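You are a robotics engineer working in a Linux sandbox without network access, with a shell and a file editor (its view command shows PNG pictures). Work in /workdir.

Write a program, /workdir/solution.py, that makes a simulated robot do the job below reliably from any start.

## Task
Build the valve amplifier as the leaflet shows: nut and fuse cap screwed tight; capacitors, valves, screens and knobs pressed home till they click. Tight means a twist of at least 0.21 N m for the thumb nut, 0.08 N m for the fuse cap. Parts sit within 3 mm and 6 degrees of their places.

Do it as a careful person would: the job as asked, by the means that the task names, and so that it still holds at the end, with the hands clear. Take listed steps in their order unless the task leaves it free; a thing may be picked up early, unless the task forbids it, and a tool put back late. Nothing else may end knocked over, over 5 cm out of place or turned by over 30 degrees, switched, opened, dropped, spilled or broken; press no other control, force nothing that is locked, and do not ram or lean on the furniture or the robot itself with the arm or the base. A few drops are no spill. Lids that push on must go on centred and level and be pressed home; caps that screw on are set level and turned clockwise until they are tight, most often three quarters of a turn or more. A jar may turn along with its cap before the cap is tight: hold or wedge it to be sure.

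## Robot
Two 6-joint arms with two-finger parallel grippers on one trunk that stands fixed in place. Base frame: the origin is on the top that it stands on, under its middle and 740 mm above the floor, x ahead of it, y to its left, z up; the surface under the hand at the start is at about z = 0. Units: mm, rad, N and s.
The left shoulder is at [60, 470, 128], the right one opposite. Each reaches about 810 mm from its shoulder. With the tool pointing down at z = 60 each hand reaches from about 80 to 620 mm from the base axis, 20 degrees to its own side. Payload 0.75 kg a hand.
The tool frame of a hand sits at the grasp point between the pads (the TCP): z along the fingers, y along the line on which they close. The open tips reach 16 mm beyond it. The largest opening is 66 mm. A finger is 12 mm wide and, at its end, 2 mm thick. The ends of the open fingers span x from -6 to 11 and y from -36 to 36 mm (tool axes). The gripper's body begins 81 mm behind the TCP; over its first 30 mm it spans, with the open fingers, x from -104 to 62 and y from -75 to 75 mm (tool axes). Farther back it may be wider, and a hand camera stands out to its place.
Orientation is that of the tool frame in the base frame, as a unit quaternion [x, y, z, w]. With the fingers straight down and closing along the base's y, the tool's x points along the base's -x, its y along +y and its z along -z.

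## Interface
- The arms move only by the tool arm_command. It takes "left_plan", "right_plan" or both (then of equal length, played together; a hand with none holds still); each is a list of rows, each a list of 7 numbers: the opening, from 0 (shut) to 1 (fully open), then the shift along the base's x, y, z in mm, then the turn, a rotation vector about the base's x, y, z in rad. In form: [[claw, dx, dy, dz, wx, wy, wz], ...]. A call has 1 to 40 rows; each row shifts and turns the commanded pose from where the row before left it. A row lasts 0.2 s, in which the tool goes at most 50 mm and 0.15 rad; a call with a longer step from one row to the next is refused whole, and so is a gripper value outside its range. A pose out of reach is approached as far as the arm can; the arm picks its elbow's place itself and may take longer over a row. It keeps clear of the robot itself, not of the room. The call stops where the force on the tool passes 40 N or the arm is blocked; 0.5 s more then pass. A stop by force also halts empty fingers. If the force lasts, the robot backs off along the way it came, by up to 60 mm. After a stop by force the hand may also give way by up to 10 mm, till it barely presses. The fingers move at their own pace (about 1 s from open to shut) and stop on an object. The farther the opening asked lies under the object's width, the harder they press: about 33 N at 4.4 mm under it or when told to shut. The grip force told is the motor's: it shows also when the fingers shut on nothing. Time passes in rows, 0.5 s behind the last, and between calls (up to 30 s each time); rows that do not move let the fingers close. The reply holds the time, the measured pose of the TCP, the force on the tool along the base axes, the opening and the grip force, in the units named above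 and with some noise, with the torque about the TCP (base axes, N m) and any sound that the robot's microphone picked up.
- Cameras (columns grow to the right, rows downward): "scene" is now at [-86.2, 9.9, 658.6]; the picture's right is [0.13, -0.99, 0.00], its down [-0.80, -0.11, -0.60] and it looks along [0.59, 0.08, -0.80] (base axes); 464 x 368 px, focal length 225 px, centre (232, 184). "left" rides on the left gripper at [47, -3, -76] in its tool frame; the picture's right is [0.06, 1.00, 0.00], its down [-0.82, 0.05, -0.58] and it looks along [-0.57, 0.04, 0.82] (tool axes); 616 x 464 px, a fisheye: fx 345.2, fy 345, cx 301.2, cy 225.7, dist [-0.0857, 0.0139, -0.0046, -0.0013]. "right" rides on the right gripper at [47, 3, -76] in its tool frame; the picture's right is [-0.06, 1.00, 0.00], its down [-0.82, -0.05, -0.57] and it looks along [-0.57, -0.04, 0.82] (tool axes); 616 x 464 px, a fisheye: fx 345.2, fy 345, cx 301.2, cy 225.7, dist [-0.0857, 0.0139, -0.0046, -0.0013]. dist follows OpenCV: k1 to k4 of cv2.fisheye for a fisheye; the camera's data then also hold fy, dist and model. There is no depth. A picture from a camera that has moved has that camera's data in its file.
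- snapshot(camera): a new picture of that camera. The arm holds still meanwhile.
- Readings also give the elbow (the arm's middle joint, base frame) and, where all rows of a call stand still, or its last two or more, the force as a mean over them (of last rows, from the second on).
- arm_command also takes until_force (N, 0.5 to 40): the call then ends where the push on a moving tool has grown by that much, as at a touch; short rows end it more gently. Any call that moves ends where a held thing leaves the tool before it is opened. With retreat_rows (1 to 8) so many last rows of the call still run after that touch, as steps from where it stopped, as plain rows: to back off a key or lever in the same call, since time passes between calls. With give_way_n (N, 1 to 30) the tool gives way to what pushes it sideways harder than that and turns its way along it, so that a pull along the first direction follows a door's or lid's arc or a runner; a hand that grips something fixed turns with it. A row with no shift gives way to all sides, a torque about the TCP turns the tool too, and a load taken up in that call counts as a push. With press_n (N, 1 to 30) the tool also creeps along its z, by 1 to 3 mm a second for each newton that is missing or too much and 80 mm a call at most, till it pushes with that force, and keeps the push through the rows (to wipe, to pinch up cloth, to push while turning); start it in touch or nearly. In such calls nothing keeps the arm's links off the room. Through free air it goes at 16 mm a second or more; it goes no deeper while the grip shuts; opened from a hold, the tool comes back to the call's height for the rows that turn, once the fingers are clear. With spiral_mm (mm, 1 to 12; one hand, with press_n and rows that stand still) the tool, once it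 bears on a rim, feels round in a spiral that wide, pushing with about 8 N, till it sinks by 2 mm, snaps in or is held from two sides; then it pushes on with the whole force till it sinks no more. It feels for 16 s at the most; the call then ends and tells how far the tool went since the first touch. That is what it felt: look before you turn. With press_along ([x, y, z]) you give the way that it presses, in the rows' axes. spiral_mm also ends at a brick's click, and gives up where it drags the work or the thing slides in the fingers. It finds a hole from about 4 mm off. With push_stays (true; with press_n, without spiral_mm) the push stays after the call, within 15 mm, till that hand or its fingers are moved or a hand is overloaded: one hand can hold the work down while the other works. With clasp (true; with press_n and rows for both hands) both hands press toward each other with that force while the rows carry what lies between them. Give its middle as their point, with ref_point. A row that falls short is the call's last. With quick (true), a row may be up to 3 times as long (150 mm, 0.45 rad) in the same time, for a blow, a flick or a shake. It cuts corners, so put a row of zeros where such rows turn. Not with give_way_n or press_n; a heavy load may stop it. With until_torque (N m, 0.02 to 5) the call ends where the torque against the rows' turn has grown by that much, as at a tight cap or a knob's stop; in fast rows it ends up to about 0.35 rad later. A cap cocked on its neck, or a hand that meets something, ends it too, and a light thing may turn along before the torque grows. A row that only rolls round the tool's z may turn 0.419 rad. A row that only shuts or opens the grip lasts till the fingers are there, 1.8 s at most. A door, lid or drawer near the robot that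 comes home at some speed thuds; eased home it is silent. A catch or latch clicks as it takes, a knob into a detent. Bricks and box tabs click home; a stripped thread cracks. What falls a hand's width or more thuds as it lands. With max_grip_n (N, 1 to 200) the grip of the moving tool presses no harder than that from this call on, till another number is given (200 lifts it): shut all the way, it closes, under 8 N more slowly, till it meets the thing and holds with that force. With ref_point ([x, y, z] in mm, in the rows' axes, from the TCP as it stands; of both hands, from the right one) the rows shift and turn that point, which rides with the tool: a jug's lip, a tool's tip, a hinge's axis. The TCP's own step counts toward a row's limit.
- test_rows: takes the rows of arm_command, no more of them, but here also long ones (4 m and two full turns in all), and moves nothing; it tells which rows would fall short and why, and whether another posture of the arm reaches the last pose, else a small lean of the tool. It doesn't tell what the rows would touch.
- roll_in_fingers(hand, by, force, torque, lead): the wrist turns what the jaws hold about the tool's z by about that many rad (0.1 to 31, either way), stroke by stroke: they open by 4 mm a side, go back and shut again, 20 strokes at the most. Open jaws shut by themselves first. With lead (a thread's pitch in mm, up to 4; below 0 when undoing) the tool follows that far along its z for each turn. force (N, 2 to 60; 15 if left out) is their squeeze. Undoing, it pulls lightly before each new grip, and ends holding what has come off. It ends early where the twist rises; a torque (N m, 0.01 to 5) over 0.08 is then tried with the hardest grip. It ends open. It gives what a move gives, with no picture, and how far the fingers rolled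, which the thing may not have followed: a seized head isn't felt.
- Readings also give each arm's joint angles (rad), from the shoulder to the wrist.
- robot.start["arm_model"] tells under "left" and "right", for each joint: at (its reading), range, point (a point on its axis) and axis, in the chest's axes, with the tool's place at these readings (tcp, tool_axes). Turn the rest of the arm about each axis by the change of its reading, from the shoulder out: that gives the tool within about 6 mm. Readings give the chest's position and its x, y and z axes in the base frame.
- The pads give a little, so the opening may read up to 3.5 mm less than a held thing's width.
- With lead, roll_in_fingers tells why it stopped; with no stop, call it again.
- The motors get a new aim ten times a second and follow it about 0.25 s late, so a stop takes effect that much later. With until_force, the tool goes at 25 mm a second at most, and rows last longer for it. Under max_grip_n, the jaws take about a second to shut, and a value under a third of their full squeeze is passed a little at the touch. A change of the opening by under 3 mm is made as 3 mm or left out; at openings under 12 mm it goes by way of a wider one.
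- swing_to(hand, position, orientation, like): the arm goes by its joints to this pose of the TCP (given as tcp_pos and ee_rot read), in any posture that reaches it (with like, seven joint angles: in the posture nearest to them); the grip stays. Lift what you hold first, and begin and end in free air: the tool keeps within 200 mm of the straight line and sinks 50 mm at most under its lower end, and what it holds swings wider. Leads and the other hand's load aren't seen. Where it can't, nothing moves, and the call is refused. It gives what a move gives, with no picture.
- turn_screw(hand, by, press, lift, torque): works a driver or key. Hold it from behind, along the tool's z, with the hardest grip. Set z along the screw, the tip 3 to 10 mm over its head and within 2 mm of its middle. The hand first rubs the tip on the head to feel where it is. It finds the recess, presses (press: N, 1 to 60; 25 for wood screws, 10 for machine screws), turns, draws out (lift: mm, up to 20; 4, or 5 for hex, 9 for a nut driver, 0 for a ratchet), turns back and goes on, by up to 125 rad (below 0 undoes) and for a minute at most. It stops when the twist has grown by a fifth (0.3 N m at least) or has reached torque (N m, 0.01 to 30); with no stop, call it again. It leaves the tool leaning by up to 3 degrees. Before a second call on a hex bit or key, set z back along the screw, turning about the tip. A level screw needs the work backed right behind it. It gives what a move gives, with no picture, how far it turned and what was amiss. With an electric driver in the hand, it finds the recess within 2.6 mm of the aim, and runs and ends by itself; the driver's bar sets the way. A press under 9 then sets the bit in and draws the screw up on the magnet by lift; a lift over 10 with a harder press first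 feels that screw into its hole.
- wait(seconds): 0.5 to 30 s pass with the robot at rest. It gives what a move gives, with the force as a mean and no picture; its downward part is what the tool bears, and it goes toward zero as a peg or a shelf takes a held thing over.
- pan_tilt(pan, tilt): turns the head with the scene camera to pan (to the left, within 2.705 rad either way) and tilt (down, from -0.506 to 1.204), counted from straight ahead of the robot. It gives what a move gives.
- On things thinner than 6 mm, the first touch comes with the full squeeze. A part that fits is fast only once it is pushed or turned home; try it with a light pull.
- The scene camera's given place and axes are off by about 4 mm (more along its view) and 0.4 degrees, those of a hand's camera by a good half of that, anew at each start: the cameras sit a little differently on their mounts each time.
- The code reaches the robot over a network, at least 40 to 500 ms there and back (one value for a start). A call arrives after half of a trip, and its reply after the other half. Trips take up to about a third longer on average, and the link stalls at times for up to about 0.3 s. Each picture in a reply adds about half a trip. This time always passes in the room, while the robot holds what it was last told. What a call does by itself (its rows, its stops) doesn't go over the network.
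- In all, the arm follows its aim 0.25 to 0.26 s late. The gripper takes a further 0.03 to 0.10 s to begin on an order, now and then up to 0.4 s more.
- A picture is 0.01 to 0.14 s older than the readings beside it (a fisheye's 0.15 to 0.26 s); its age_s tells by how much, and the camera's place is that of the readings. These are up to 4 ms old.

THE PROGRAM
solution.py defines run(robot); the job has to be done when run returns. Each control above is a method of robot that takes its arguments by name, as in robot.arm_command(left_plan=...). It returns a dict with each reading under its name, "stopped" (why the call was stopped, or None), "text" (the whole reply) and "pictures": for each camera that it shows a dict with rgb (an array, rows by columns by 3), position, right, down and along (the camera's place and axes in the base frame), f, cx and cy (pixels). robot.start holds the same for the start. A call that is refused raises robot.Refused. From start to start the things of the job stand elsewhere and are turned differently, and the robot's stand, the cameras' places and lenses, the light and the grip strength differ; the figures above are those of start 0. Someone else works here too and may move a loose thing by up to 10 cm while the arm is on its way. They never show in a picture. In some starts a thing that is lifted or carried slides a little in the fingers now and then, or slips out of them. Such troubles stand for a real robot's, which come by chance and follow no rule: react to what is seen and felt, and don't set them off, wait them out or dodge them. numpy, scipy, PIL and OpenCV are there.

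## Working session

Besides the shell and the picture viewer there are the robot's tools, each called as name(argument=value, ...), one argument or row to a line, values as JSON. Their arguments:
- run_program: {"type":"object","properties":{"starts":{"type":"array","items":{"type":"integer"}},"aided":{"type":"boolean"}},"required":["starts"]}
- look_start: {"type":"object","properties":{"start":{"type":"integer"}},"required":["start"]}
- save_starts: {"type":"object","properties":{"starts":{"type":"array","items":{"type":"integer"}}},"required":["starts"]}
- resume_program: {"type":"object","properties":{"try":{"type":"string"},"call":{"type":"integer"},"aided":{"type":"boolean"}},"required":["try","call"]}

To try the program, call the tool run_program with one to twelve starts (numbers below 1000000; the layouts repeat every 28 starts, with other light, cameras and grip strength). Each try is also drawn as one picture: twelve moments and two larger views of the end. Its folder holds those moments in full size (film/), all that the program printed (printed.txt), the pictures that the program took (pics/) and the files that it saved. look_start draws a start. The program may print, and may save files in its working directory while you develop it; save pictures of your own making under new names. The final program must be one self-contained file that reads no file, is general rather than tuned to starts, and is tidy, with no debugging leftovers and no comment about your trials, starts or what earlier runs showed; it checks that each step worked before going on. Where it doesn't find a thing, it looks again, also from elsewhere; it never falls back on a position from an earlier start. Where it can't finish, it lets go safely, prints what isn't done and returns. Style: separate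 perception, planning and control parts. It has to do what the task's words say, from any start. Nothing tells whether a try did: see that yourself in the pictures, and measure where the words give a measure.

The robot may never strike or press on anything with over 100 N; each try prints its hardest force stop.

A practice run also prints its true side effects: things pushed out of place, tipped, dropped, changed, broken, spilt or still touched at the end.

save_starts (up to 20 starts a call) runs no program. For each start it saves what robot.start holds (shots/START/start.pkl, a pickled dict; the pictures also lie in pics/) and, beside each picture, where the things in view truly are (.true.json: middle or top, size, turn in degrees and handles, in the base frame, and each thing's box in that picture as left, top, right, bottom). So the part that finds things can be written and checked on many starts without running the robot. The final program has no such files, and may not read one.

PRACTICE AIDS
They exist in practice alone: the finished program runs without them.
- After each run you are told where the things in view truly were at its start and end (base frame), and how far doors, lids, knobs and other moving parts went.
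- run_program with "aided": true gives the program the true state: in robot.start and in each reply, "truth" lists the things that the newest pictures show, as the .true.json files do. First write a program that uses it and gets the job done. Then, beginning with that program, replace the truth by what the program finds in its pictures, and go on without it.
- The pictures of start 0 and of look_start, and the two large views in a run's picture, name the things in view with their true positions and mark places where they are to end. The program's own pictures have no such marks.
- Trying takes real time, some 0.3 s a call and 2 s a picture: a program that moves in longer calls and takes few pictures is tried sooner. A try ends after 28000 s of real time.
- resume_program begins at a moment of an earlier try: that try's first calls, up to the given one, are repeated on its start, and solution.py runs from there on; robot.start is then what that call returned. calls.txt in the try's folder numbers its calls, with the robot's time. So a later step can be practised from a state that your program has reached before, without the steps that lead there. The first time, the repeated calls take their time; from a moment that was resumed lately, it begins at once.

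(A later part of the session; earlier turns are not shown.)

```bash
cd /workdir/dev; ls; ls src; wc -l src/*; cat mock.py
```

```text
L7.pkl
P2.pkl
P3a.pkl
P3b.pkl
V0.pkl
V1.pkl
V2.pkl
an1.py
an2.py
an3.py
an4.py
an5.py
an6.py
an7.py
build.py
dbg.py
e1.py
e2.py
e3.py
e4.py
e5.py
e_cal.py
ed.py
exp1.py
exp2.py
exp_base.py
fing.pkl
fing.py
fit2.py
fitmodel.py
kin0.py
lib.py
mkres.py
mock.py
nv.sh
o0.txt
o1.txt
ov.py
replay.pkl
scene7.pkl
sfm.py
shots.py
show.sh
src
src_019
src_024
stock_008_start0.pkl
stock_008_start12.pkl
stock_008_start25.pkl
stock_009_start1.pkl
stock_009_start15.pkl
stock_009_start18.pkl
stock_009_start19.pkl
stock_009_start2.pkl
stock_009_start22.pkl
stock_009_start23.pkl
stock_009_start27.pkl
stock_009_start7.pkl
stock_009_start9.pkl
t1.py
t10.py
t11.py
t12.py
t13.py
t14.py
t15.py
t16.py
t17.py
t18.py
t19.py
t2.py
t20.py
t21.py
t22.py
t23.py
t24.py
t24_0.txt
t24_0n.txt
t24_1.txt
t24_1n.txt
t25.py
t26.py
t27.py
t28.py
t29.py
t3.py
t30.py
t31.py
t32.py
t33.py
t34.py
t35.py
t36.py
t37.py
t4.py
t40.py
t41.py
t42.py
t43.py
t44.py
t45.py
t46.py
t47.py
t48.py
t49.py
t5.py
t50.py
t51.py
t52.py
t53.py
t54.py
t55.py
t56.py
t57.py
t58.py
t59.py
t6.py
t60.py
t61.py
t62.py
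t63.py
t64.py
t65.py
t66.py
t67.py
t68.py
t69.py
t7.py
t70.py
t71.py
t72.py
t73.py
t74.py
t75.py
t76.py
t77.py
t78.py
t79.py
t8.py
t80.py
t81.py
t82.py
t83.py
t84.py
t85.py
t86.py
t87.py
t88.py
t89.py
t9.py
t90.py
t91.py
t92.py
t93.py
tones.pkl
tools.py
00_head.py
05_kit.py
06_parts.py
10_geometry.py
20_pictures.py
22_chassis.py
24_table.py
26_parts.py
27_edges.py
30_room.py
32_moves.py
40_hand.py
50_scout.py
60_handling.py
70_build.py
    10 src/00_head.py
    22 src/05_kit.py
   175 src/06_parts.py
   146 src/10_geometry.py
   194 src/20_pictures.py
   228 src/22_chassis.py
    33 src/24_table.py
   271 src/26_parts.py
    81 src/27_edges.py
   240 src/30_room.py
   202 src/32_moves.py
   262 src/40_hand.py
   174 src/50_scout.py
   347 src/60_handling.py
    95 src/70_build.py
  2480 total
"""Dry run of solution.py on a kinematic mock, to catch Python errors."""
import sys,os,pickle,random
src=open('/workdir/solution.py').read();exec(compile(src,'solution.py','exec'))
sys.path.insert(0,'/workdir/dev');from tools import load
run_name=sys.argv[1];D=load(run_name);os.makedirs('/tmp/mock',exist_ok=True);os.chdir('/tmp/mock');open('notes.txt','w')
class Robot:
    class Refused(Exception): pass
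    def __init__(s):
        s.start=pickle.load(open('/workdir/shots/%d/start.pkl'%(int(run_name.split('start')[1])%28),'rb'));s.t=0;s.arms={h:Kinematics(h) for h in SIDES}
        s.q={h:np.array(s.start[h+'_joint angles'])[[0,1,3,4,5,6]] for h in SIDES};s.aim={h:s.arms[h].forward(s.q[h]) for h in SIDES};s.gap={h:66. for h in SIDES};s.width=20;s.turned=0
    def reply(s,stopped=None,text=''):
        r=dict(t=s.t,stopped=stopped,text=text,pictures=s.start['pictures'])
        for h in SIDES: r.update({h+'_joint angles':np.insert(s.q[h],2,0).round(3),h+'_tcp_pos':s.arms[h].forward(s.q[h])[:3,3],h+'_ft_force':[0,0,0],h+'_moment':[0,0,0],h+'_finger_gap':s.gap[h]})
        return r
    def snapshot(s,camera): s.t+=.4;return s.reply()
    def pan_tilt(s,pan,tilt): return s.reply()
    def wait(s,seconds): return s.reply()
    def arm_command(s,left_plan=None,right_plan=None,**o):
        text='';s.t+=.8
        for h,pl in (('left',left_plan),('right',right_plan)):
            if pl is None: continue
            assert 1<=len(pl)<=40
            for i,r in enumerate(pl):
                r=np.array(r);assert np.isfinite(r).all() and 0<=r[0]<=1 and np.linalg.norm(r[1:4])<=50
                w=np.linalg.norm(r[4:]);assert w<=.15 or (w<=.419 and not r[1:4].any() and np.linalg.norm(np.cross(unit(r[4:]),s.aim[h][:3,2]))<.01),r
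                s.aim[h]=nudged(s.aim[h],r[1:]);s.t+=.2;q=s.arms[h].solve(s.aim[h])
                if np.isnan(q).any() or (q<Kinematics.LOW).any() or (q>Kinematics.HIGH).any(): print('out of reach',h,q);text='out of reach';continue
                s.q[h]=np.clip(s.q[h],q-Hand.PLAY,q+Hand.PLAY);s.gap[h]=r[0]*66 if r[0] else s.width-1
                if o.get('until_force',99)<10 and i==4: return s.reply('force',"on the row's line")
                if 'until_torque' in o:
                    s.turned+=w
                    if s.turned>30: s.aim[h]=s.arms[h].forward(s.q[h]);return s.reply('the torque grew','')
            if text or 'press_n' in o: s.aim[h]=s.arms[h].forward(s.q[h])
        return s.reply(None,text)|({'heard':'snap'} if random.random()<.3 else {})
robot=Robot();KINDS={k.name:k for k in KIT}
def survey(self):
    self.model.__dict__.update({k:v for k,v in D['cal'].items() if k!='arms'});room=self.room=self.rig.room=Room(self.model,D['leaflet'])
    for hand in self.rig.hands.values(): hand.correct(hand.parking,200,0)
    room.parts=[Part(KINDS[n],f,a,fit,1,1) for n,f,a,fit,w in pickle.load(open(f'/workdir/dev/stock_{run_name}.pkl','rb'))]
    for e in D['log']:
        if 'joints' in e:
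            P=Picture(e['data']);P.taken=e['side'],e['joints'],e['gap'];self.rig.place(P);room.bare|=bare_cells(P,room.cells)
    room.update_clutter();spots=room.cells[::4,::4].reshape(-1,3)+UP*10;self.spots=spots[room.in_work_area(spots)]
    for side,hand in self.rig.hands.items(): self.set_up_camera(hand)
Scout.survey=survey
def refit(picture,part,doubt,rays=500):
    if part.state!=UPSIDE_DOWN: robot.width=HOLDS[payload(part).kind][0];robot.turned=0
    return Part(part.kind,part.foot,part.axis,.8 if part.state!=UPSIDE_DOWN else 0,1,1)
def track_chassis(picture,camera,*a): return camera,np.eye(6)*100,1.0
def fit_edges(picture,kind,frame,*a): return frame,1.0
def seen_close(picture,part): return refit(picture,part,8)
if os.path.exists('/workdir/dev/mock_more.py'): exec(open('/workdir/dev/mock_more.py').read())
run(robot);print('t',robot.t)
```

```bash
cd /workdir/dev; sed -i "s/Room(self.model,D\['leaflet'\])/Room(self.model,D['leaflet'],D.get('wall',2000))/" mock.py; python3 build.py dbg.py; cat src/40_hand.py src/60_handling.py src/70_build.py
```

```text
# =====================================================================================================
# Control: one hand
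# =====================================================================================================

class Trouble(Exception):
    """Something has not worked out."""


class Hand:
    """Moves one arm in calibrated coordinates and keeps its latest readings."""

    ROW_SHIFT, ROW_TURN, ROW_SWING, ROW_ROLL = 45.0, 0.14, 0.13, 0.4
    PLAY, PLAY_PER_LOAD = np.radians([0.12, 0.28, 0.33, 0.13, 0.15, 0.18]), np.radians([0, 0.08, 0, 0, 0, 0])
    STIFFNESS = np.array([43.0, 265.0, 227.0, 78.0, 37.0, 10.4]) * 1000    # N mm per rad
    BEARING = 7.0    # N; more than friction feigns

    def __init__(self, rig, side):
        self.rig, self.side = rig, side
        self.model = rig.calibration
        self.arm = self.model.arms[side]
        self.take_readings(rig.robot.start)
        self.aim, self.strain = self.read_pose, np.zeros(6)
        self.claw, self.load, self.balance = 1.0, NO_BALLS, 1.0

    def take_readings(self, reply):
        side = self.side
        rough = np.array(reply[side + "_joint angles"], float)[[0, 1, 3, 4, 5, 6]]
        self.joints = self.arm.refine(rough, np.array(reply[side + "_tcp_pos"], float))
        self.read_pose = self.arm.forward(self.joints)
        self.force = np.array(reply[side + "_ft_force"], float)
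        self.gap = float(reply[side + "_finger_gap"])

    @property
    def tool(self):
        """The true pose of the tool."""
        return self.model.tool(self.side, self.joints)

    @property
    def posture(self):
        return self.model.true_joints(self.side, self.joints)

    @property
    def play(self):
        """How far friction makes each joint lag behind its command; the shoulder lags the more, the more it bears."""
        return self.PLAY + self.PLAY_PER_LOAD * np.abs(self.arm.weight_torques(*self.arm.chain(self.joints)))

    @property
    def parking(self):
        return pose(hand_turn(math.pi), self.arm.shoulder + [220, 0, 130])

    def against_weight(self, joints):
        """The joint command under which the arm's weight lets it hang at these readings."""
        return joints - 850 * self.arm.weight_torques(*self.arm.chain(joints)) / self.STIFFNESS

    def command(self, tool):
        """The commanded pose that truly brings the tool to this pose, friction aside."""
        joints = self.arm.solve(tool)
        if np.isnan(joints).any():
            return tool @ inverse(self.tool) @ self.aim
        return self.arm.forward(self.against_weight(self.model.read_joints(self.side, joints)))

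    def find_aim(self):
        """Works out where the command stands from how the arm hangs at rest, unless it bears on something."""
        if self.force[2] < self.BEARING:
            self.aim = self.arm.forward(self.against_weight(self.joints) + self.strain)

    def rows_through(self, poses, pace=1.0):
        """Rows that start gently and lead from the first of these commanded poses through the others."""
        steps = np.array([step_between(a, b) for a, b in zip(poses, poses[1:])])
        swings = np.nan_to_num(np.abs(np.diff(self.arm.solve(np.array(poses))[:, 1:3], axis=0))).max(1)
        lengths = np.max([np.linalg.norm(steps[:, :3], axis=1) / self.ROW_SHIFT,
                          np.linalg.norm(steps[:, 3:], axis=1) / self.ROW_TURN, swings / self.ROW_SWING], 0) + 1e-9
        ends = np.cumsum(lengths)
        marks = np.cumsum(np.minimum(0.35 * np.arange(1, ends[-1] / pace + 4), pace))
        marks = marks[:np.searchsorted(marks, ends[-1]) + 1]
        rows, here = [], poses[0]
        for mark in marks * ends[-1] / marks[-1]:
            i = min(np.searchsorted(ends, mark), len(steps) - 1)
            there = nudged(poses[i], steps[i] * (1 - (ends[i] - mark) / lengths[i]))
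            rows.append(np.r_[self.claw, step_between(here, there)])
            here = there
        return rows

    def roll_rows(self, angle, step=ROW_ROLL):
        """Rows that turn the tool about its own axis, clockwise as seen from behind."""
        count = math.ceil(abs(angle) / step + 1e-9)
        return [np.r_[self.claw, 0, 0, 0, self.aim[:3, 2] * angle / count]] * count

    def rows_down(self, depth, speed):
        return self.rows_through([self.aim, shifted(self.aim, -UP * depth)], speed / 5 / self.ROW_SHIFT)

    def still(self, count):
        return [np.r_[self.claw, np.zeros(6)]] * count

    def send(self, rows, **options):
        """Plays the rows; tells why they were stopped, if they were."""
        while rows:
            now, rows = rows[:40], rows[40:]
            reply = self.rig.call("arm_command", **{self.side + "_plan": [row.tolist() for row in now]}, **options)
            aims, play = [self.aim], self.play
            for row in now:
                aims.append(nudged(aims[-1], row[1:]))
            for change in np.nan_to_num(np.diff(self.arm.solve(np.array(aims)), axis=0)):
                self.strain = np.clip(self.strain + change, -play, play)
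            self.aim = aims[-1]
            if "row's line" in reply["text"]:
                way = unit(step_between(aims[0], aims[-1])[:3])
                self.aim = shifted(self.aim, way * (step_between(self.aim, self.read_pose)[:3] @ way))
                break
            if reply["stopped"] or "out of reach" in reply["text"]:
                self.aim, self.strain = self.read_pose, np.zeros(6)
                break
        if "left the tool" in reply["text"] and not self.rig.latched:
            raise Trouble("the part has slipped out of the fingers")
        return reply["stopped"]

    def go(self, goal, speed=60.0, rest=2, push=0.0, **options):
        """Goes straight to a goal, first taking up the play of the joints that turn back.

        The joints are soft: with a push, in N straight down, the command leads by just what they give under it.
        """
        wanted, pace = self.command(goal), speed / 5 / self.ROW_SHIFT
        joints = self.arm.solve(wanted)
        if np.isnan(joints + self.arm.solve(self.aim)).any():
            return self.send(self.rows_through([self.aim, wanted], pace) + self.still(rest), **options)
        _, points, axes = self.arm.chain(self.posture)
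        give = np.cross(axes, goal[:3, 3] - points) @ (-UP * push) / self.STIFFNESS
        change = joints + give - self.against_weight(self.joints)
        slack = (np.sign(change) * self.play - self.strain) * np.minimum(np.abs(change) / self.play, 1)
        taut = self.arm.forward(self.arm.solve(self.aim) + slack)
        end = self.arm.forward(joints + give + self.strain + slack)
        return self.send(self.rows_through([self.aim, taut]) + self.rows_through([taut, end], pace) + self.still(rest), **options)

    def correct(self, goal, speed=60.0, rest=2, **options):
        """Goes to a goal from rest in free air, allowing for how far the arm now hangs off its command."""
        self.find_aim()
        return self.go(goal, speed, rest, **options)

    def settle(self, goal, sideways, upwards):
        """Corrects in free air until the tool is within so many mm of the goal, or comes no nearer."""
        for _ in range(5):
            miss = step_between(self.tool, goal)
            if np.hypot(*miss[:2]) < sideways and abs(miss[2]) < upwards and np.linalg.norm(miss[3:]) < 0.02:
                break
            self.correct(shifted(goal, -UP * miss[2] * (abs(miss[2]) < upwards)))
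        note('   settled', _, step_between(self.tool, goal)[:3], np.degrees(step_between(self.tool, goal)[3:]))
        miss = step_between(self.tool, goal)
        if np.hypot(*miss[:2]) > sideways + 4 or abs(miss[2]) > upwards + 12:
            raise Trouble(f"the {self.side} hand does not get where it is to be")

    def make_up(self, goal, speed):
        """Goes on down, in short steps, by what the arm has fallen short of a goal; tells whether it bears on something."""
        for _ in range(4):
            short = self.tool[2, 3] - goal[2, 3]
            if short < 1.5 or self.force[2] > self.BEARING:
                break
            self.send(self.rows_down(min(short, 4), speed) + self.still(2))
            if self.tool[2, 3] - goal[2, 3] > short - 0.5 and self.force[2] > self.BEARING - 2:
                return True
        return self.force[2] > self.BEARING

    def rise(self, height, speed=90.0):
        """Goes straight up, as far as the arm reaches."""
        heights = [h for h in np.arange(height, 10, -5) if self.arm.ease(shifted(self.tool, UP * h)) > -0.1]
        self.go(shifted(self.tool, UP * max(heights, default=10)), speed, 0)

    def touch_down(self, depth):
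        """Lowers the tool slowly, by at most so many mm, till it meets something."""
        self.send(self.rows_down(depth, 15), until_force=self.BEARING)

    def roll_to(self, spin):
        """The roll that takes the last joint to this angle."""
        return self.arm.sign * (self.posture[5] - spin)

    def twist(self, angle, step, torque):
        """Rolls clockwise by at most this angle; tells whether it has met this torque."""
        return "torque grew" in (self.send(self.roll_rows(angle, step), until_torque=torque) or "")

    def open_to(self, gap):
        self.claw = min(gap / MAX_GAP, 1.0)
        self.send(self.still(2))

    def shut(self):
        self.claw = 0.0
        self.send(self.still(3))

    def travel(self, goal, *then, rest=0):
        """Goes to a posture on a clear path and straight on through further tool poses; if stopped, more warily."""
        balls = hand_balls(max(self.gap, self.claw * MAX_GAP), self.load)
        for margin, pace in ((22, 1.0), (45, 0.6), (70, 0.4)):
            path = transit(self.rig.room, self.arm, self.posture, goal, balls, margin)
            self.find_aim()
            poses = [self.command(tool) for tool in (*map(self.arm.forward, path), *then)]
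            stopped = self.send(self.rows_through([self.aim] + poses, pace) + self.still(rest))
            if not stopped and np.linalg.norm(self.aim[:3, 3] - poses[-1][:3, 3]) < 15:
                return
            note('TRAVEL STOP', margin)
            self.rise(25, 50.0)
        raise Trouble(f"the {self.side} arm finds no free way")

    def come_over(self, tool, height):
        """Travels to a tool pose by way of one above it."""
        heights = [h for h in np.linspace(height, 0, 5) if self.arm.ease(shifted(tool, UP * h)) > -0.1]
        goal = self.arm.solve(shifted(tool, UP * max(heights, default=0)))
        if np.isnan(goal).any():
            raise Trouble(f"the {self.side} arm does not reach that far")
        self.travel(goal, tool, rest=2)

    def park(self):
        if np.linalg.norm(self.tool[:3, 3] - self.parking[:3, 3]) > 40:
            self.travel(self.arm.solve(self.parking))

    def look(self):
        picture = Picture(self.rig.call("snapshot", camera=self.side)["pictures"][self.side], self.balance)
        picture.taken = self.side, self.joints, self.gap
        self.rig.place(picture)
        return picture


class Rig:
    """The robot: its calibration, its hands, its head and its ear."""

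    def __init__(self, robot):
        self.robot = robot
        self.calibration = Calibration()
        self.room, self.latched = None, False
        self.hands = {side: Hand(self, side) for side in SIDES}

    def call(self, control, **arguments):
        try:
            reply = getattr(self.robot, control)(**arguments)
        except self.robot.Refused as refusal:
            raise Trouble(f"the robot refuses: {refusal}") from refusal
        for side, hand in self.hands.items():
            if side + "_tcp_pos" in reply:
                hand.take_readings(reply)
        sounds = str(reply.get("heard"))
        latest = max(("snap", "click", "pop"), key=sounds.rfind)
        if latest in sounds:
            self.latched = latest != "pop"
        return reply

    def use(self, side):
        """That hand, with the other one out of its way."""
        for other, hand in self.hands.items():
            if other != side:
                hand.park()
        return self.hands[side]

    def place(self, picture):
        """Gives a hand camera's picture its pose by the present calibration."""
        side, joints, gap = picture.taken
        tool = self.calibration.tool(side, joints)
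        picture.place = tool @ self.calibration.mount(side)
        picture.block_fingers(tool, gap)

    def overview(self):
        data = self.call("snapshot", camera="scene")["pictures"]["scene"]
        table = np.stack(np.meshgrid(np.arange(100, 420, 8.0), np.arange(-420, 420, 8.0), [0]), -1).reshape(-1, 3)
        return Picture(data, white_balance(Picture(data), table))


# =====================================================================================================
# Control: handling one part
# =====================================================================================================

class Carry:
    """One hand's work on a part that is meant for a seat: it takes the part and leaves it at a stop on the table."""

    def __init__(self, scout, source, move, seat):
        self.scout, self.room, self.rig = scout, scout.room, scout.rig
        self.source, self.move, self.seat, self.kind = source, move, seat, seat.kind
        self.hand = self.rig.use(move.side)
        self.grasp = self.held = None
        self.in_seat = self.rig.latched = False

    @property
    def part(self):
        return Part.at(self.kind, self.hand.tool @ self.held)

    @property
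    def gripped(self):
        return -4.5 < self.hand.gap - self.move.grip.width < 2.5

    def check_grip(self):
        note('gap', self.hand.gap, 'of', self.move.grip.width)
        if not self.gripped:
            raise Trouble(f"the {self.kind.name} is not in the fingers")

    def reach_down(self):
        """Lowers the open fingers on either side of the part."""
        hand, stance = self.hand, self.move.take.tool
        above = shifted(stance, UP * (self.source.top + 9 - lowest_tip(stance)))
        hand.claw = self.move.take.opening / MAX_GAP
        hand.come_over(above, 20)
        for _ in range(2):
            hand.settle(above, 1.8, 4)
            met = hand.correct(shifted(stance, UP * 6), until_force=20) or hand.correct(stance, 30)
            miss = step_between(hand.tool, stance)
            note('at', bool(met), miss[:3], hand.force)
            if not met and (np.hypot(*miss[:2]) > 1.8 or miss[2] < -1.5):
                met = hand.correct(stance, 30)
                note('at', bool(met), step_between(hand.tool, stance)[:3], hand.force)
            if not met and step_between(hand.tool, stance)[2] > -8:
                return
            hand.go(above)
        raise Trouble(f"the fingers do not get down beside the {self.kind.name}")

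    def take(self):
        hand = self.hand
        self.reach_down()
        hand.shut()
        if self.gripped or self.source.seat:
            self.room.parts.remove(self.source)
        self.check_grip()
< truncated lines 318-392 >
...ight over its seat."""
        frame = self.seat.frame(self.chassis, height)
        return aligned(self.move.leave.tool, self.held, carry(frame, [*(self.aside + aside), 0]), frame[:3, 2])

    def look(self):
        """Sees in one picture how the part sits in the fingers and where the chassis is; tells whether it was made out."""
        picture = self.hand.look()
        self.held = fit_held(picture, self.hand.tool, self.kind, self.held if self.kind is FUSE else self.grasp)
        chassis = self.scout.chassis_seen(picture, self.part, 16)
        if chassis is not None:
            self.chassis = chassis
        return chassis is not None

    def hover(self):
        """Brings the part over its seat and looks; tells whether the chassis was made out."""
        hand, clear = self.hand, self.seat.clear
        height = max((h for h in (34, 28) if hand.arm.ease(self.goal(clear + h)) > -0.1), default=22)
        hand.come_over(self.goal(clear + height), 10)
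        hand.correct(self.goal(clear + 16), rest=3)
        self.check_grip()
        return self.look()

    def peck(self, aside, depth):
        """Lowers the part lightly onto its seat, at most to this depth; tells whether it has come to bear on something."""
        hand, entry = self.hand, self.seat.entry
        hand.settle(self.goal(entry + 4.5, aside), 0.7, 2)
        hand.correct(self.goal(entry - 4.5, aside), 12)
        note('first', self.offset - UP * entry, hand.force)
        bears = hand.make_up(self.goal(entry - depth), 12)
        note('peck', self.offset - UP * entry, 57.3 * (self.part.axis @ self.chassis[:3, :3])[:2], hand.force, hand.gap, bears)
        self.check_grip()
        return bears

    def has_sunk(self, bears):
        """Whether the part has gone into its seat; where the arm's feel leaves a doubt, a picture decides."""
        if self.depth > self.seat.sunk / 2 and (bears or self.depth < 5.5):
            self.look()
            note('seen', self.offset - UP * self.seat.entry)
        return self.depth > self.seat.sunk and np.hypot(*self.offset[:2]) < 4

    def back_off(self, on_rim):
        """Lifts the part and looks again. Where it stood on the rim, that tells how deep it sits in the fingers."""
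        if on_rim:
            note('RIM', self.depth)
            self.grasp = self.held = self.held @ pose(None, UP * np.clip(self.depth, -12, 9))
        self.hand.go(self.goal(self.seat.entry + 8), rest=3)
        self.look()

    def enter(self, pecks):
        """Tries to get the part into its seat by light pecks; tells whether it went in.

        A picture tells little of how deep a valve's glass sits in the fingers, so a valve first feels for the rim.
        """
        hand, seat = self.hand, self.seat
        if seat.clear > seat.entry:
            hand.settle(self.goal(seat.clear + 6), 1.2, 3)
            hand.correct(self.goal(seat.entry + 9), 40, until_force=20)
            note('over', self.offset - UP * seat.entry, hand.force)
            if self.depth < -18:
                return False
        if self.kind.upright:
            self.back_off(self.peck(3 * hand.tool[:3, 1] @ self.chassis[:3, :2], 10.5))
        for aside in pecks:
            bears = self.peck(aside, 7.5)
            if self.has_sunk(bears):
                return True
            self.back_off(bears and self.depth < -1.5)
        return False

    def slides_down(self):
        """Lowers the part that has gone into its seat as far as it slides; tells whether that is all the way."""
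        hand, seat = self.hand, self.seat
        for push in (0, 6):
            hand.go(self.goal(seat.home - 2), 25, push=push)
            hand.make_up(self.goal(seat.home + 1), 25)
            note('down', self.offset - UP * seat.home, hand.force, hand.gap)
            if self.offset[2] < seat.home + 4.5:
                return True
        return False

    def insert(self):
        for pecks in self.PECK_ROUNDS:
            self.aside = np.zeros(2)
            if not self.hover():
                self.scout.find_chassis_again(self.hand, self.kind, self.held)
                self.chassis = self.room.calibration.chassis
                self.hover()
            if self.enter(pecks):
                self.aside = self.offset[:2]
                if self.seat.way == SCREW or self.slides_down():
                    return
            self.hand.go(self.goal(self.seat.clear + 8), 30, 0)
            self.hand.rise(17)
        raise Trouble(f"the {self.kind.name} does not go into its place")

    def deliver(self):
        """Puts the part in its seat and makes it fast; one that does not click is booked as standing loose there."""
        self.insert()
        self.in_seat = True
        if self.seat.way == SCREW:
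            self.screw_tight()
        elif self.seat.way == SLIDE:
            self.let_go(self.move.leave.opening)
        elif not self.press_home():
            frame = self.seat.frame(self.chassis, self.seat.home)
            self.room.parts.append(Part(self.kind, frame[:3, 3], frame[:3, 2], seat=self.seat))
            return
        self.hand.send(self.hand.still(2))  # note
        note('picture', self.hand.look() and 'after')
        self.room.filled.append(self.seat)

    def push(self, place, forces):
        """Pushes straight down at a tool pose, harder and harder, till the part snaps in or the fingers slide; then eases off."""
        hand, heights = self.hand, []

        def level():
            return shifted(place, UP * (hand.tool[2, 3] - place[2, 3]))

        for force in forces:
            slid = heights and heights[-1] < max(min(heights[0], place[2, 3] + 1) - 2.5, place[2, 3] - 8)
            if self.rig.latched or hand.force[2] > 29 or slid:
                break
            hand.go(level(), 25, 3, force)
            heights.append(hand.tool[2, 3])
            note('push', force, step_between(place, hand.tool)[:3], hand.force, hand.gap)
        hand.go(level())

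    def press_on_top(self, stance):
        """Presses on the part's top with the tips of the fingers."""
        hand, seat = self.hand, self.seat
        top = carry(seat.frame(self.chassis, seat.home + self.kind.height), [*self.aside, 0])
        on_top = pose(stance[:3, :3], top - stance[:3, :3] @ self.TIP_MIDDLE)
        hand.open_to(max(self.kind.radius, 12))
        hand.settle(shifted(on_top, 10 * UP), 1, 3)
        hand.correct(shifted(on_top, -2 * UP), 15)
        note('down', step_between(on_top, hand.tool)[:3], hand.force, hand.gap)
        self.push(on_top, (14, 20, 26, 32))

    def press_home(self):
        """Presses with the part in the fingers as hard as they hold it, then if need be on its top; tells whether it clicked."""
        home = self.goal(self.seat.home)
        with suppress(Trouble):
            self.push(home, (8, 14, 20, 26))
        self.let_go(self.move.leave.opening)
        if not self.rig.latched:
            note('ON TOP')
            with suppress(Trouble):
                self.press_on_top(home)
            self.hand.rise(30)
        return self.rig.latched

    def resists(self, end):
        """Whether the part stands up to its torque, tried in slow turns."""
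        reached = 0.0
        for torque in self.seat.trials:
            before = self.hand.posture[5]  # note
            if self.hand.roll_to(end) < 0.05 or not self.hand.twist(0.22, 0.02, torque):
                note('slow', torque, 'passed')
                break
            note('slow', torque, 'by %.3f' % abs(self.hand.posture[5] - before), self.hand.force, self.offset, self.hand.gap)
            reached = torque
        return reached > self.seat.torque

    def stroke(self, end, step):
        """Bears on the part and turns it till the last joint is near this angle; tells whether it got tight before."""
        hand = self.hand
        hand.go(shifted(hand.tool, -UP), push=5)
        for _ in range(4):
            met = hand.roll_to(end) > 0.3 and hand.twist(hand.roll_to(end) - 0.25, step, 0.1)
            note('rolled', met, hand.force, self.offset, hand.gap)
            if not (met and self.gripped):
                break
            if self.resists(end):
                return self.gripped
        return False

    def regrip(self, start, height):
        """Opens, rolls the wrist back and grips the part anew, centred on where the camera sees it; tells whether it is there."""
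        hand, grip = self.hand, self.move.grip
        frame = self.seat.frame(self.chassis, height)
        frame[:2, 3] = self.part.foot[:2]
        hand.claw = (grip.width + 12) / MAX_GAP
        hand.send(hand.still(2) + hand.roll_rows(hand.roll_to(start)) + hand.still(3))
        picture = hand.look()
        chassis = self.scout.chassis_seen(picture, Part.at(self.kind, frame), 16)
        if chassis is not None:
            self.chassis, frame = chassis, self.seat.frame(chassis, height)
        guess = frame  # note
        frame, sharpness = fit_edges(picture, self.kind, frame, np.diag([1.2, 1.2, 0.5, 0, 0, 0])[:3], frame[:3, 3])
        note('centre', sharpness, frame[:3, 3] - guess[:3, 3], 'from hand', frame[:3, 3] - self.part.foot)
        hand.settle(aligned(hand.tool, inverse(grip.tool), frame[:3, 3], frame[:3, 2]), 0.6, 2)
        hand.shut()
        self.held = inverse(hand.tool) @ frame
        note('regrip', hand.gap, self.held[:3, 3])
        return self.gripped

    def screw_tight(self):
        hand, seat = self.hand, self.seat
        start, end = free_roll(self.room, hand.arm, hand.tool)
        needed, turned = 2 * math.pi * (seat.entry - LEAD_IN - seat.home) / PITCH, 0.0
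        note('roll range', float(start), float(end))
        for _ in range(30):
            before, tight = hand.posture[5], False
            with suppress(Trouble):
                tight = self.stroke(end, 0.3 if turned + hand.roll_to(end) < 0.8 * needed else 0.12)
            turned += abs(hand.posture[5] - before)
            note('turned', float(turned), tight)
            if tight and (turned > 0.7 * needed or self.offset[2] < seat.home + 1.2):
                note('TIGHT', float(turned))
                hand.go(hand.tool)
                return self.let_go(self.move.leave.opening)
            if turned > 2 * needed:
                break
            height = seat.home + max(needed - turned, 0) * PITCH / (2 * math.pi)
            if not (self.regrip(start, height) or self.regrip(start, height)):
                self.in_seat = False
                raise Trouble(f"the {self.kind.name} has come off its thread")
        raise Trouble(f"the {self.kind.name} does not get tight")


# =====================================================================================================
# The job
# =====================================================================================================

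class Builder:
    """Works through the leaflet's steps, in their order."""

    MOST_CARRIES, MOST_TROUBLES, SPARE_FITTINGS = 14, 6, 3

    def __init__(self, robot):
        self.rig = Rig(robot)
        self.scout = Scout(self.rig)

    def choose(self, seat, near, shunned):
        """The part for a seat with its next carry: one that stands loose in a seat, or else the nearest that a hand gets at."""
        room = self.rig.room
        if not room.loose(seat.kind):
            self.scout.search(seat.kind, near, Scout.EVERYWHERE)
        loose = sorted(room.loose(seat.kind), key=lambda part: np.linalg.norm(part.middle - near))
        for part in [part for part in loose if part.seat] or loose:
            move = MovePlanner(room, part, seat, shunned).plan()
            if move:
                return part, move
        room.parts = [part for part in room.parts if part.seat or part not in loose]
        raise Trouble(f"no {seat.kind.name} is to be seen where a hand gets at it")

    def confirm(self, part, move, seat, shunned):
        """The part as seen from close by with the hand that is to take it, and the carry planned anew for that."""
        for _ in range(3):
            side, part = move.side, self.scout.inspect(part, move)
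            move = MovePlanner(self.rig.room, part, seat, shunned, side).plan()
            if move is None:
                raise Trouble(f"no hand gets at the {seat.kind.name}")
            if move.side == side:
                break
        return part, move

    def do(self, seat):
        """Brings a part to a seat and tells whether it got fast there; after a trouble it starts over, with another grip."""
        near, shunned, troubles = seat.frame(self.rig.calibration.chassis, 0)[:3, 3], [], []
        for _ in range(self.MOST_CARRIES):
            move = job = None
            try:
                part, move = self.choose(seat, near, shunned)
                near = part.middle
                if not part.seat:
                    part, move = self.confirm(part, move, seat, shunned)
                note('plan', move.side, move.grip.slant, float(move.cost), move.take.opening - move.grip.width, part.middle, part.axis, '->', move.stop and (move.stop.middle, move.stop.state))
                job = (Carry if move.stop else Fitting)(self.scout, part, move, seat)
                job.take()
                job.deliver()
                if not move.stop:
                    return seat in self.rig.room.filled
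                near = move.stop.middle
            except Trouble as trouble:
                note('TROUBLE', trouble)
                note('picture', job and job.hand.look() and 'trouble')
                troubles.append(trouble)
                if move and (job or part in self.rig.room.parts):
                    shunned.append((move.side, move.grip.slant))
                if job:
                    job.back_out()
                if len(troubles) == self.MOST_TROUBLES or (job and job.in_seat):
                    raise
        raise Trouble(f"the {seat.kind.name} does not get to its place")

    def fill_one(self, seats):
        """Fills one of these seats of one kind and tells which: a part that does not click in one is moved on to the next."""
        for seat in islice(cycle(seats), len(seats) + self.SPARE_FITTINGS):
            note('=====', seat.name)
            if self.do(seat):
                return seat
        raise Trouble(f"the {seats[0].kind.name} does not click home")

    def build(self):
        undone = list(STEPS)
        try:
            self.scout.survey()
            note('stock', len(self.rig.room.parts))
            while undone:
                undone.remove(self.fill_one([seat for seat in undone if seat.kind is undone[0].kind]))
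            print("The amplifier is built.")
        except Trouble as trouble:
            note('GIVEN UP', trouble)
            print(f"Stopped, since {trouble}. Not done: {', '.join(seat.name for seat in undone)}.")
        for hand in self.rig.hands.values():
            with suppress(Trouble):
                if self.rig.room:
                    hand.park()


def run(robot):
    Builder(robot).build()
```

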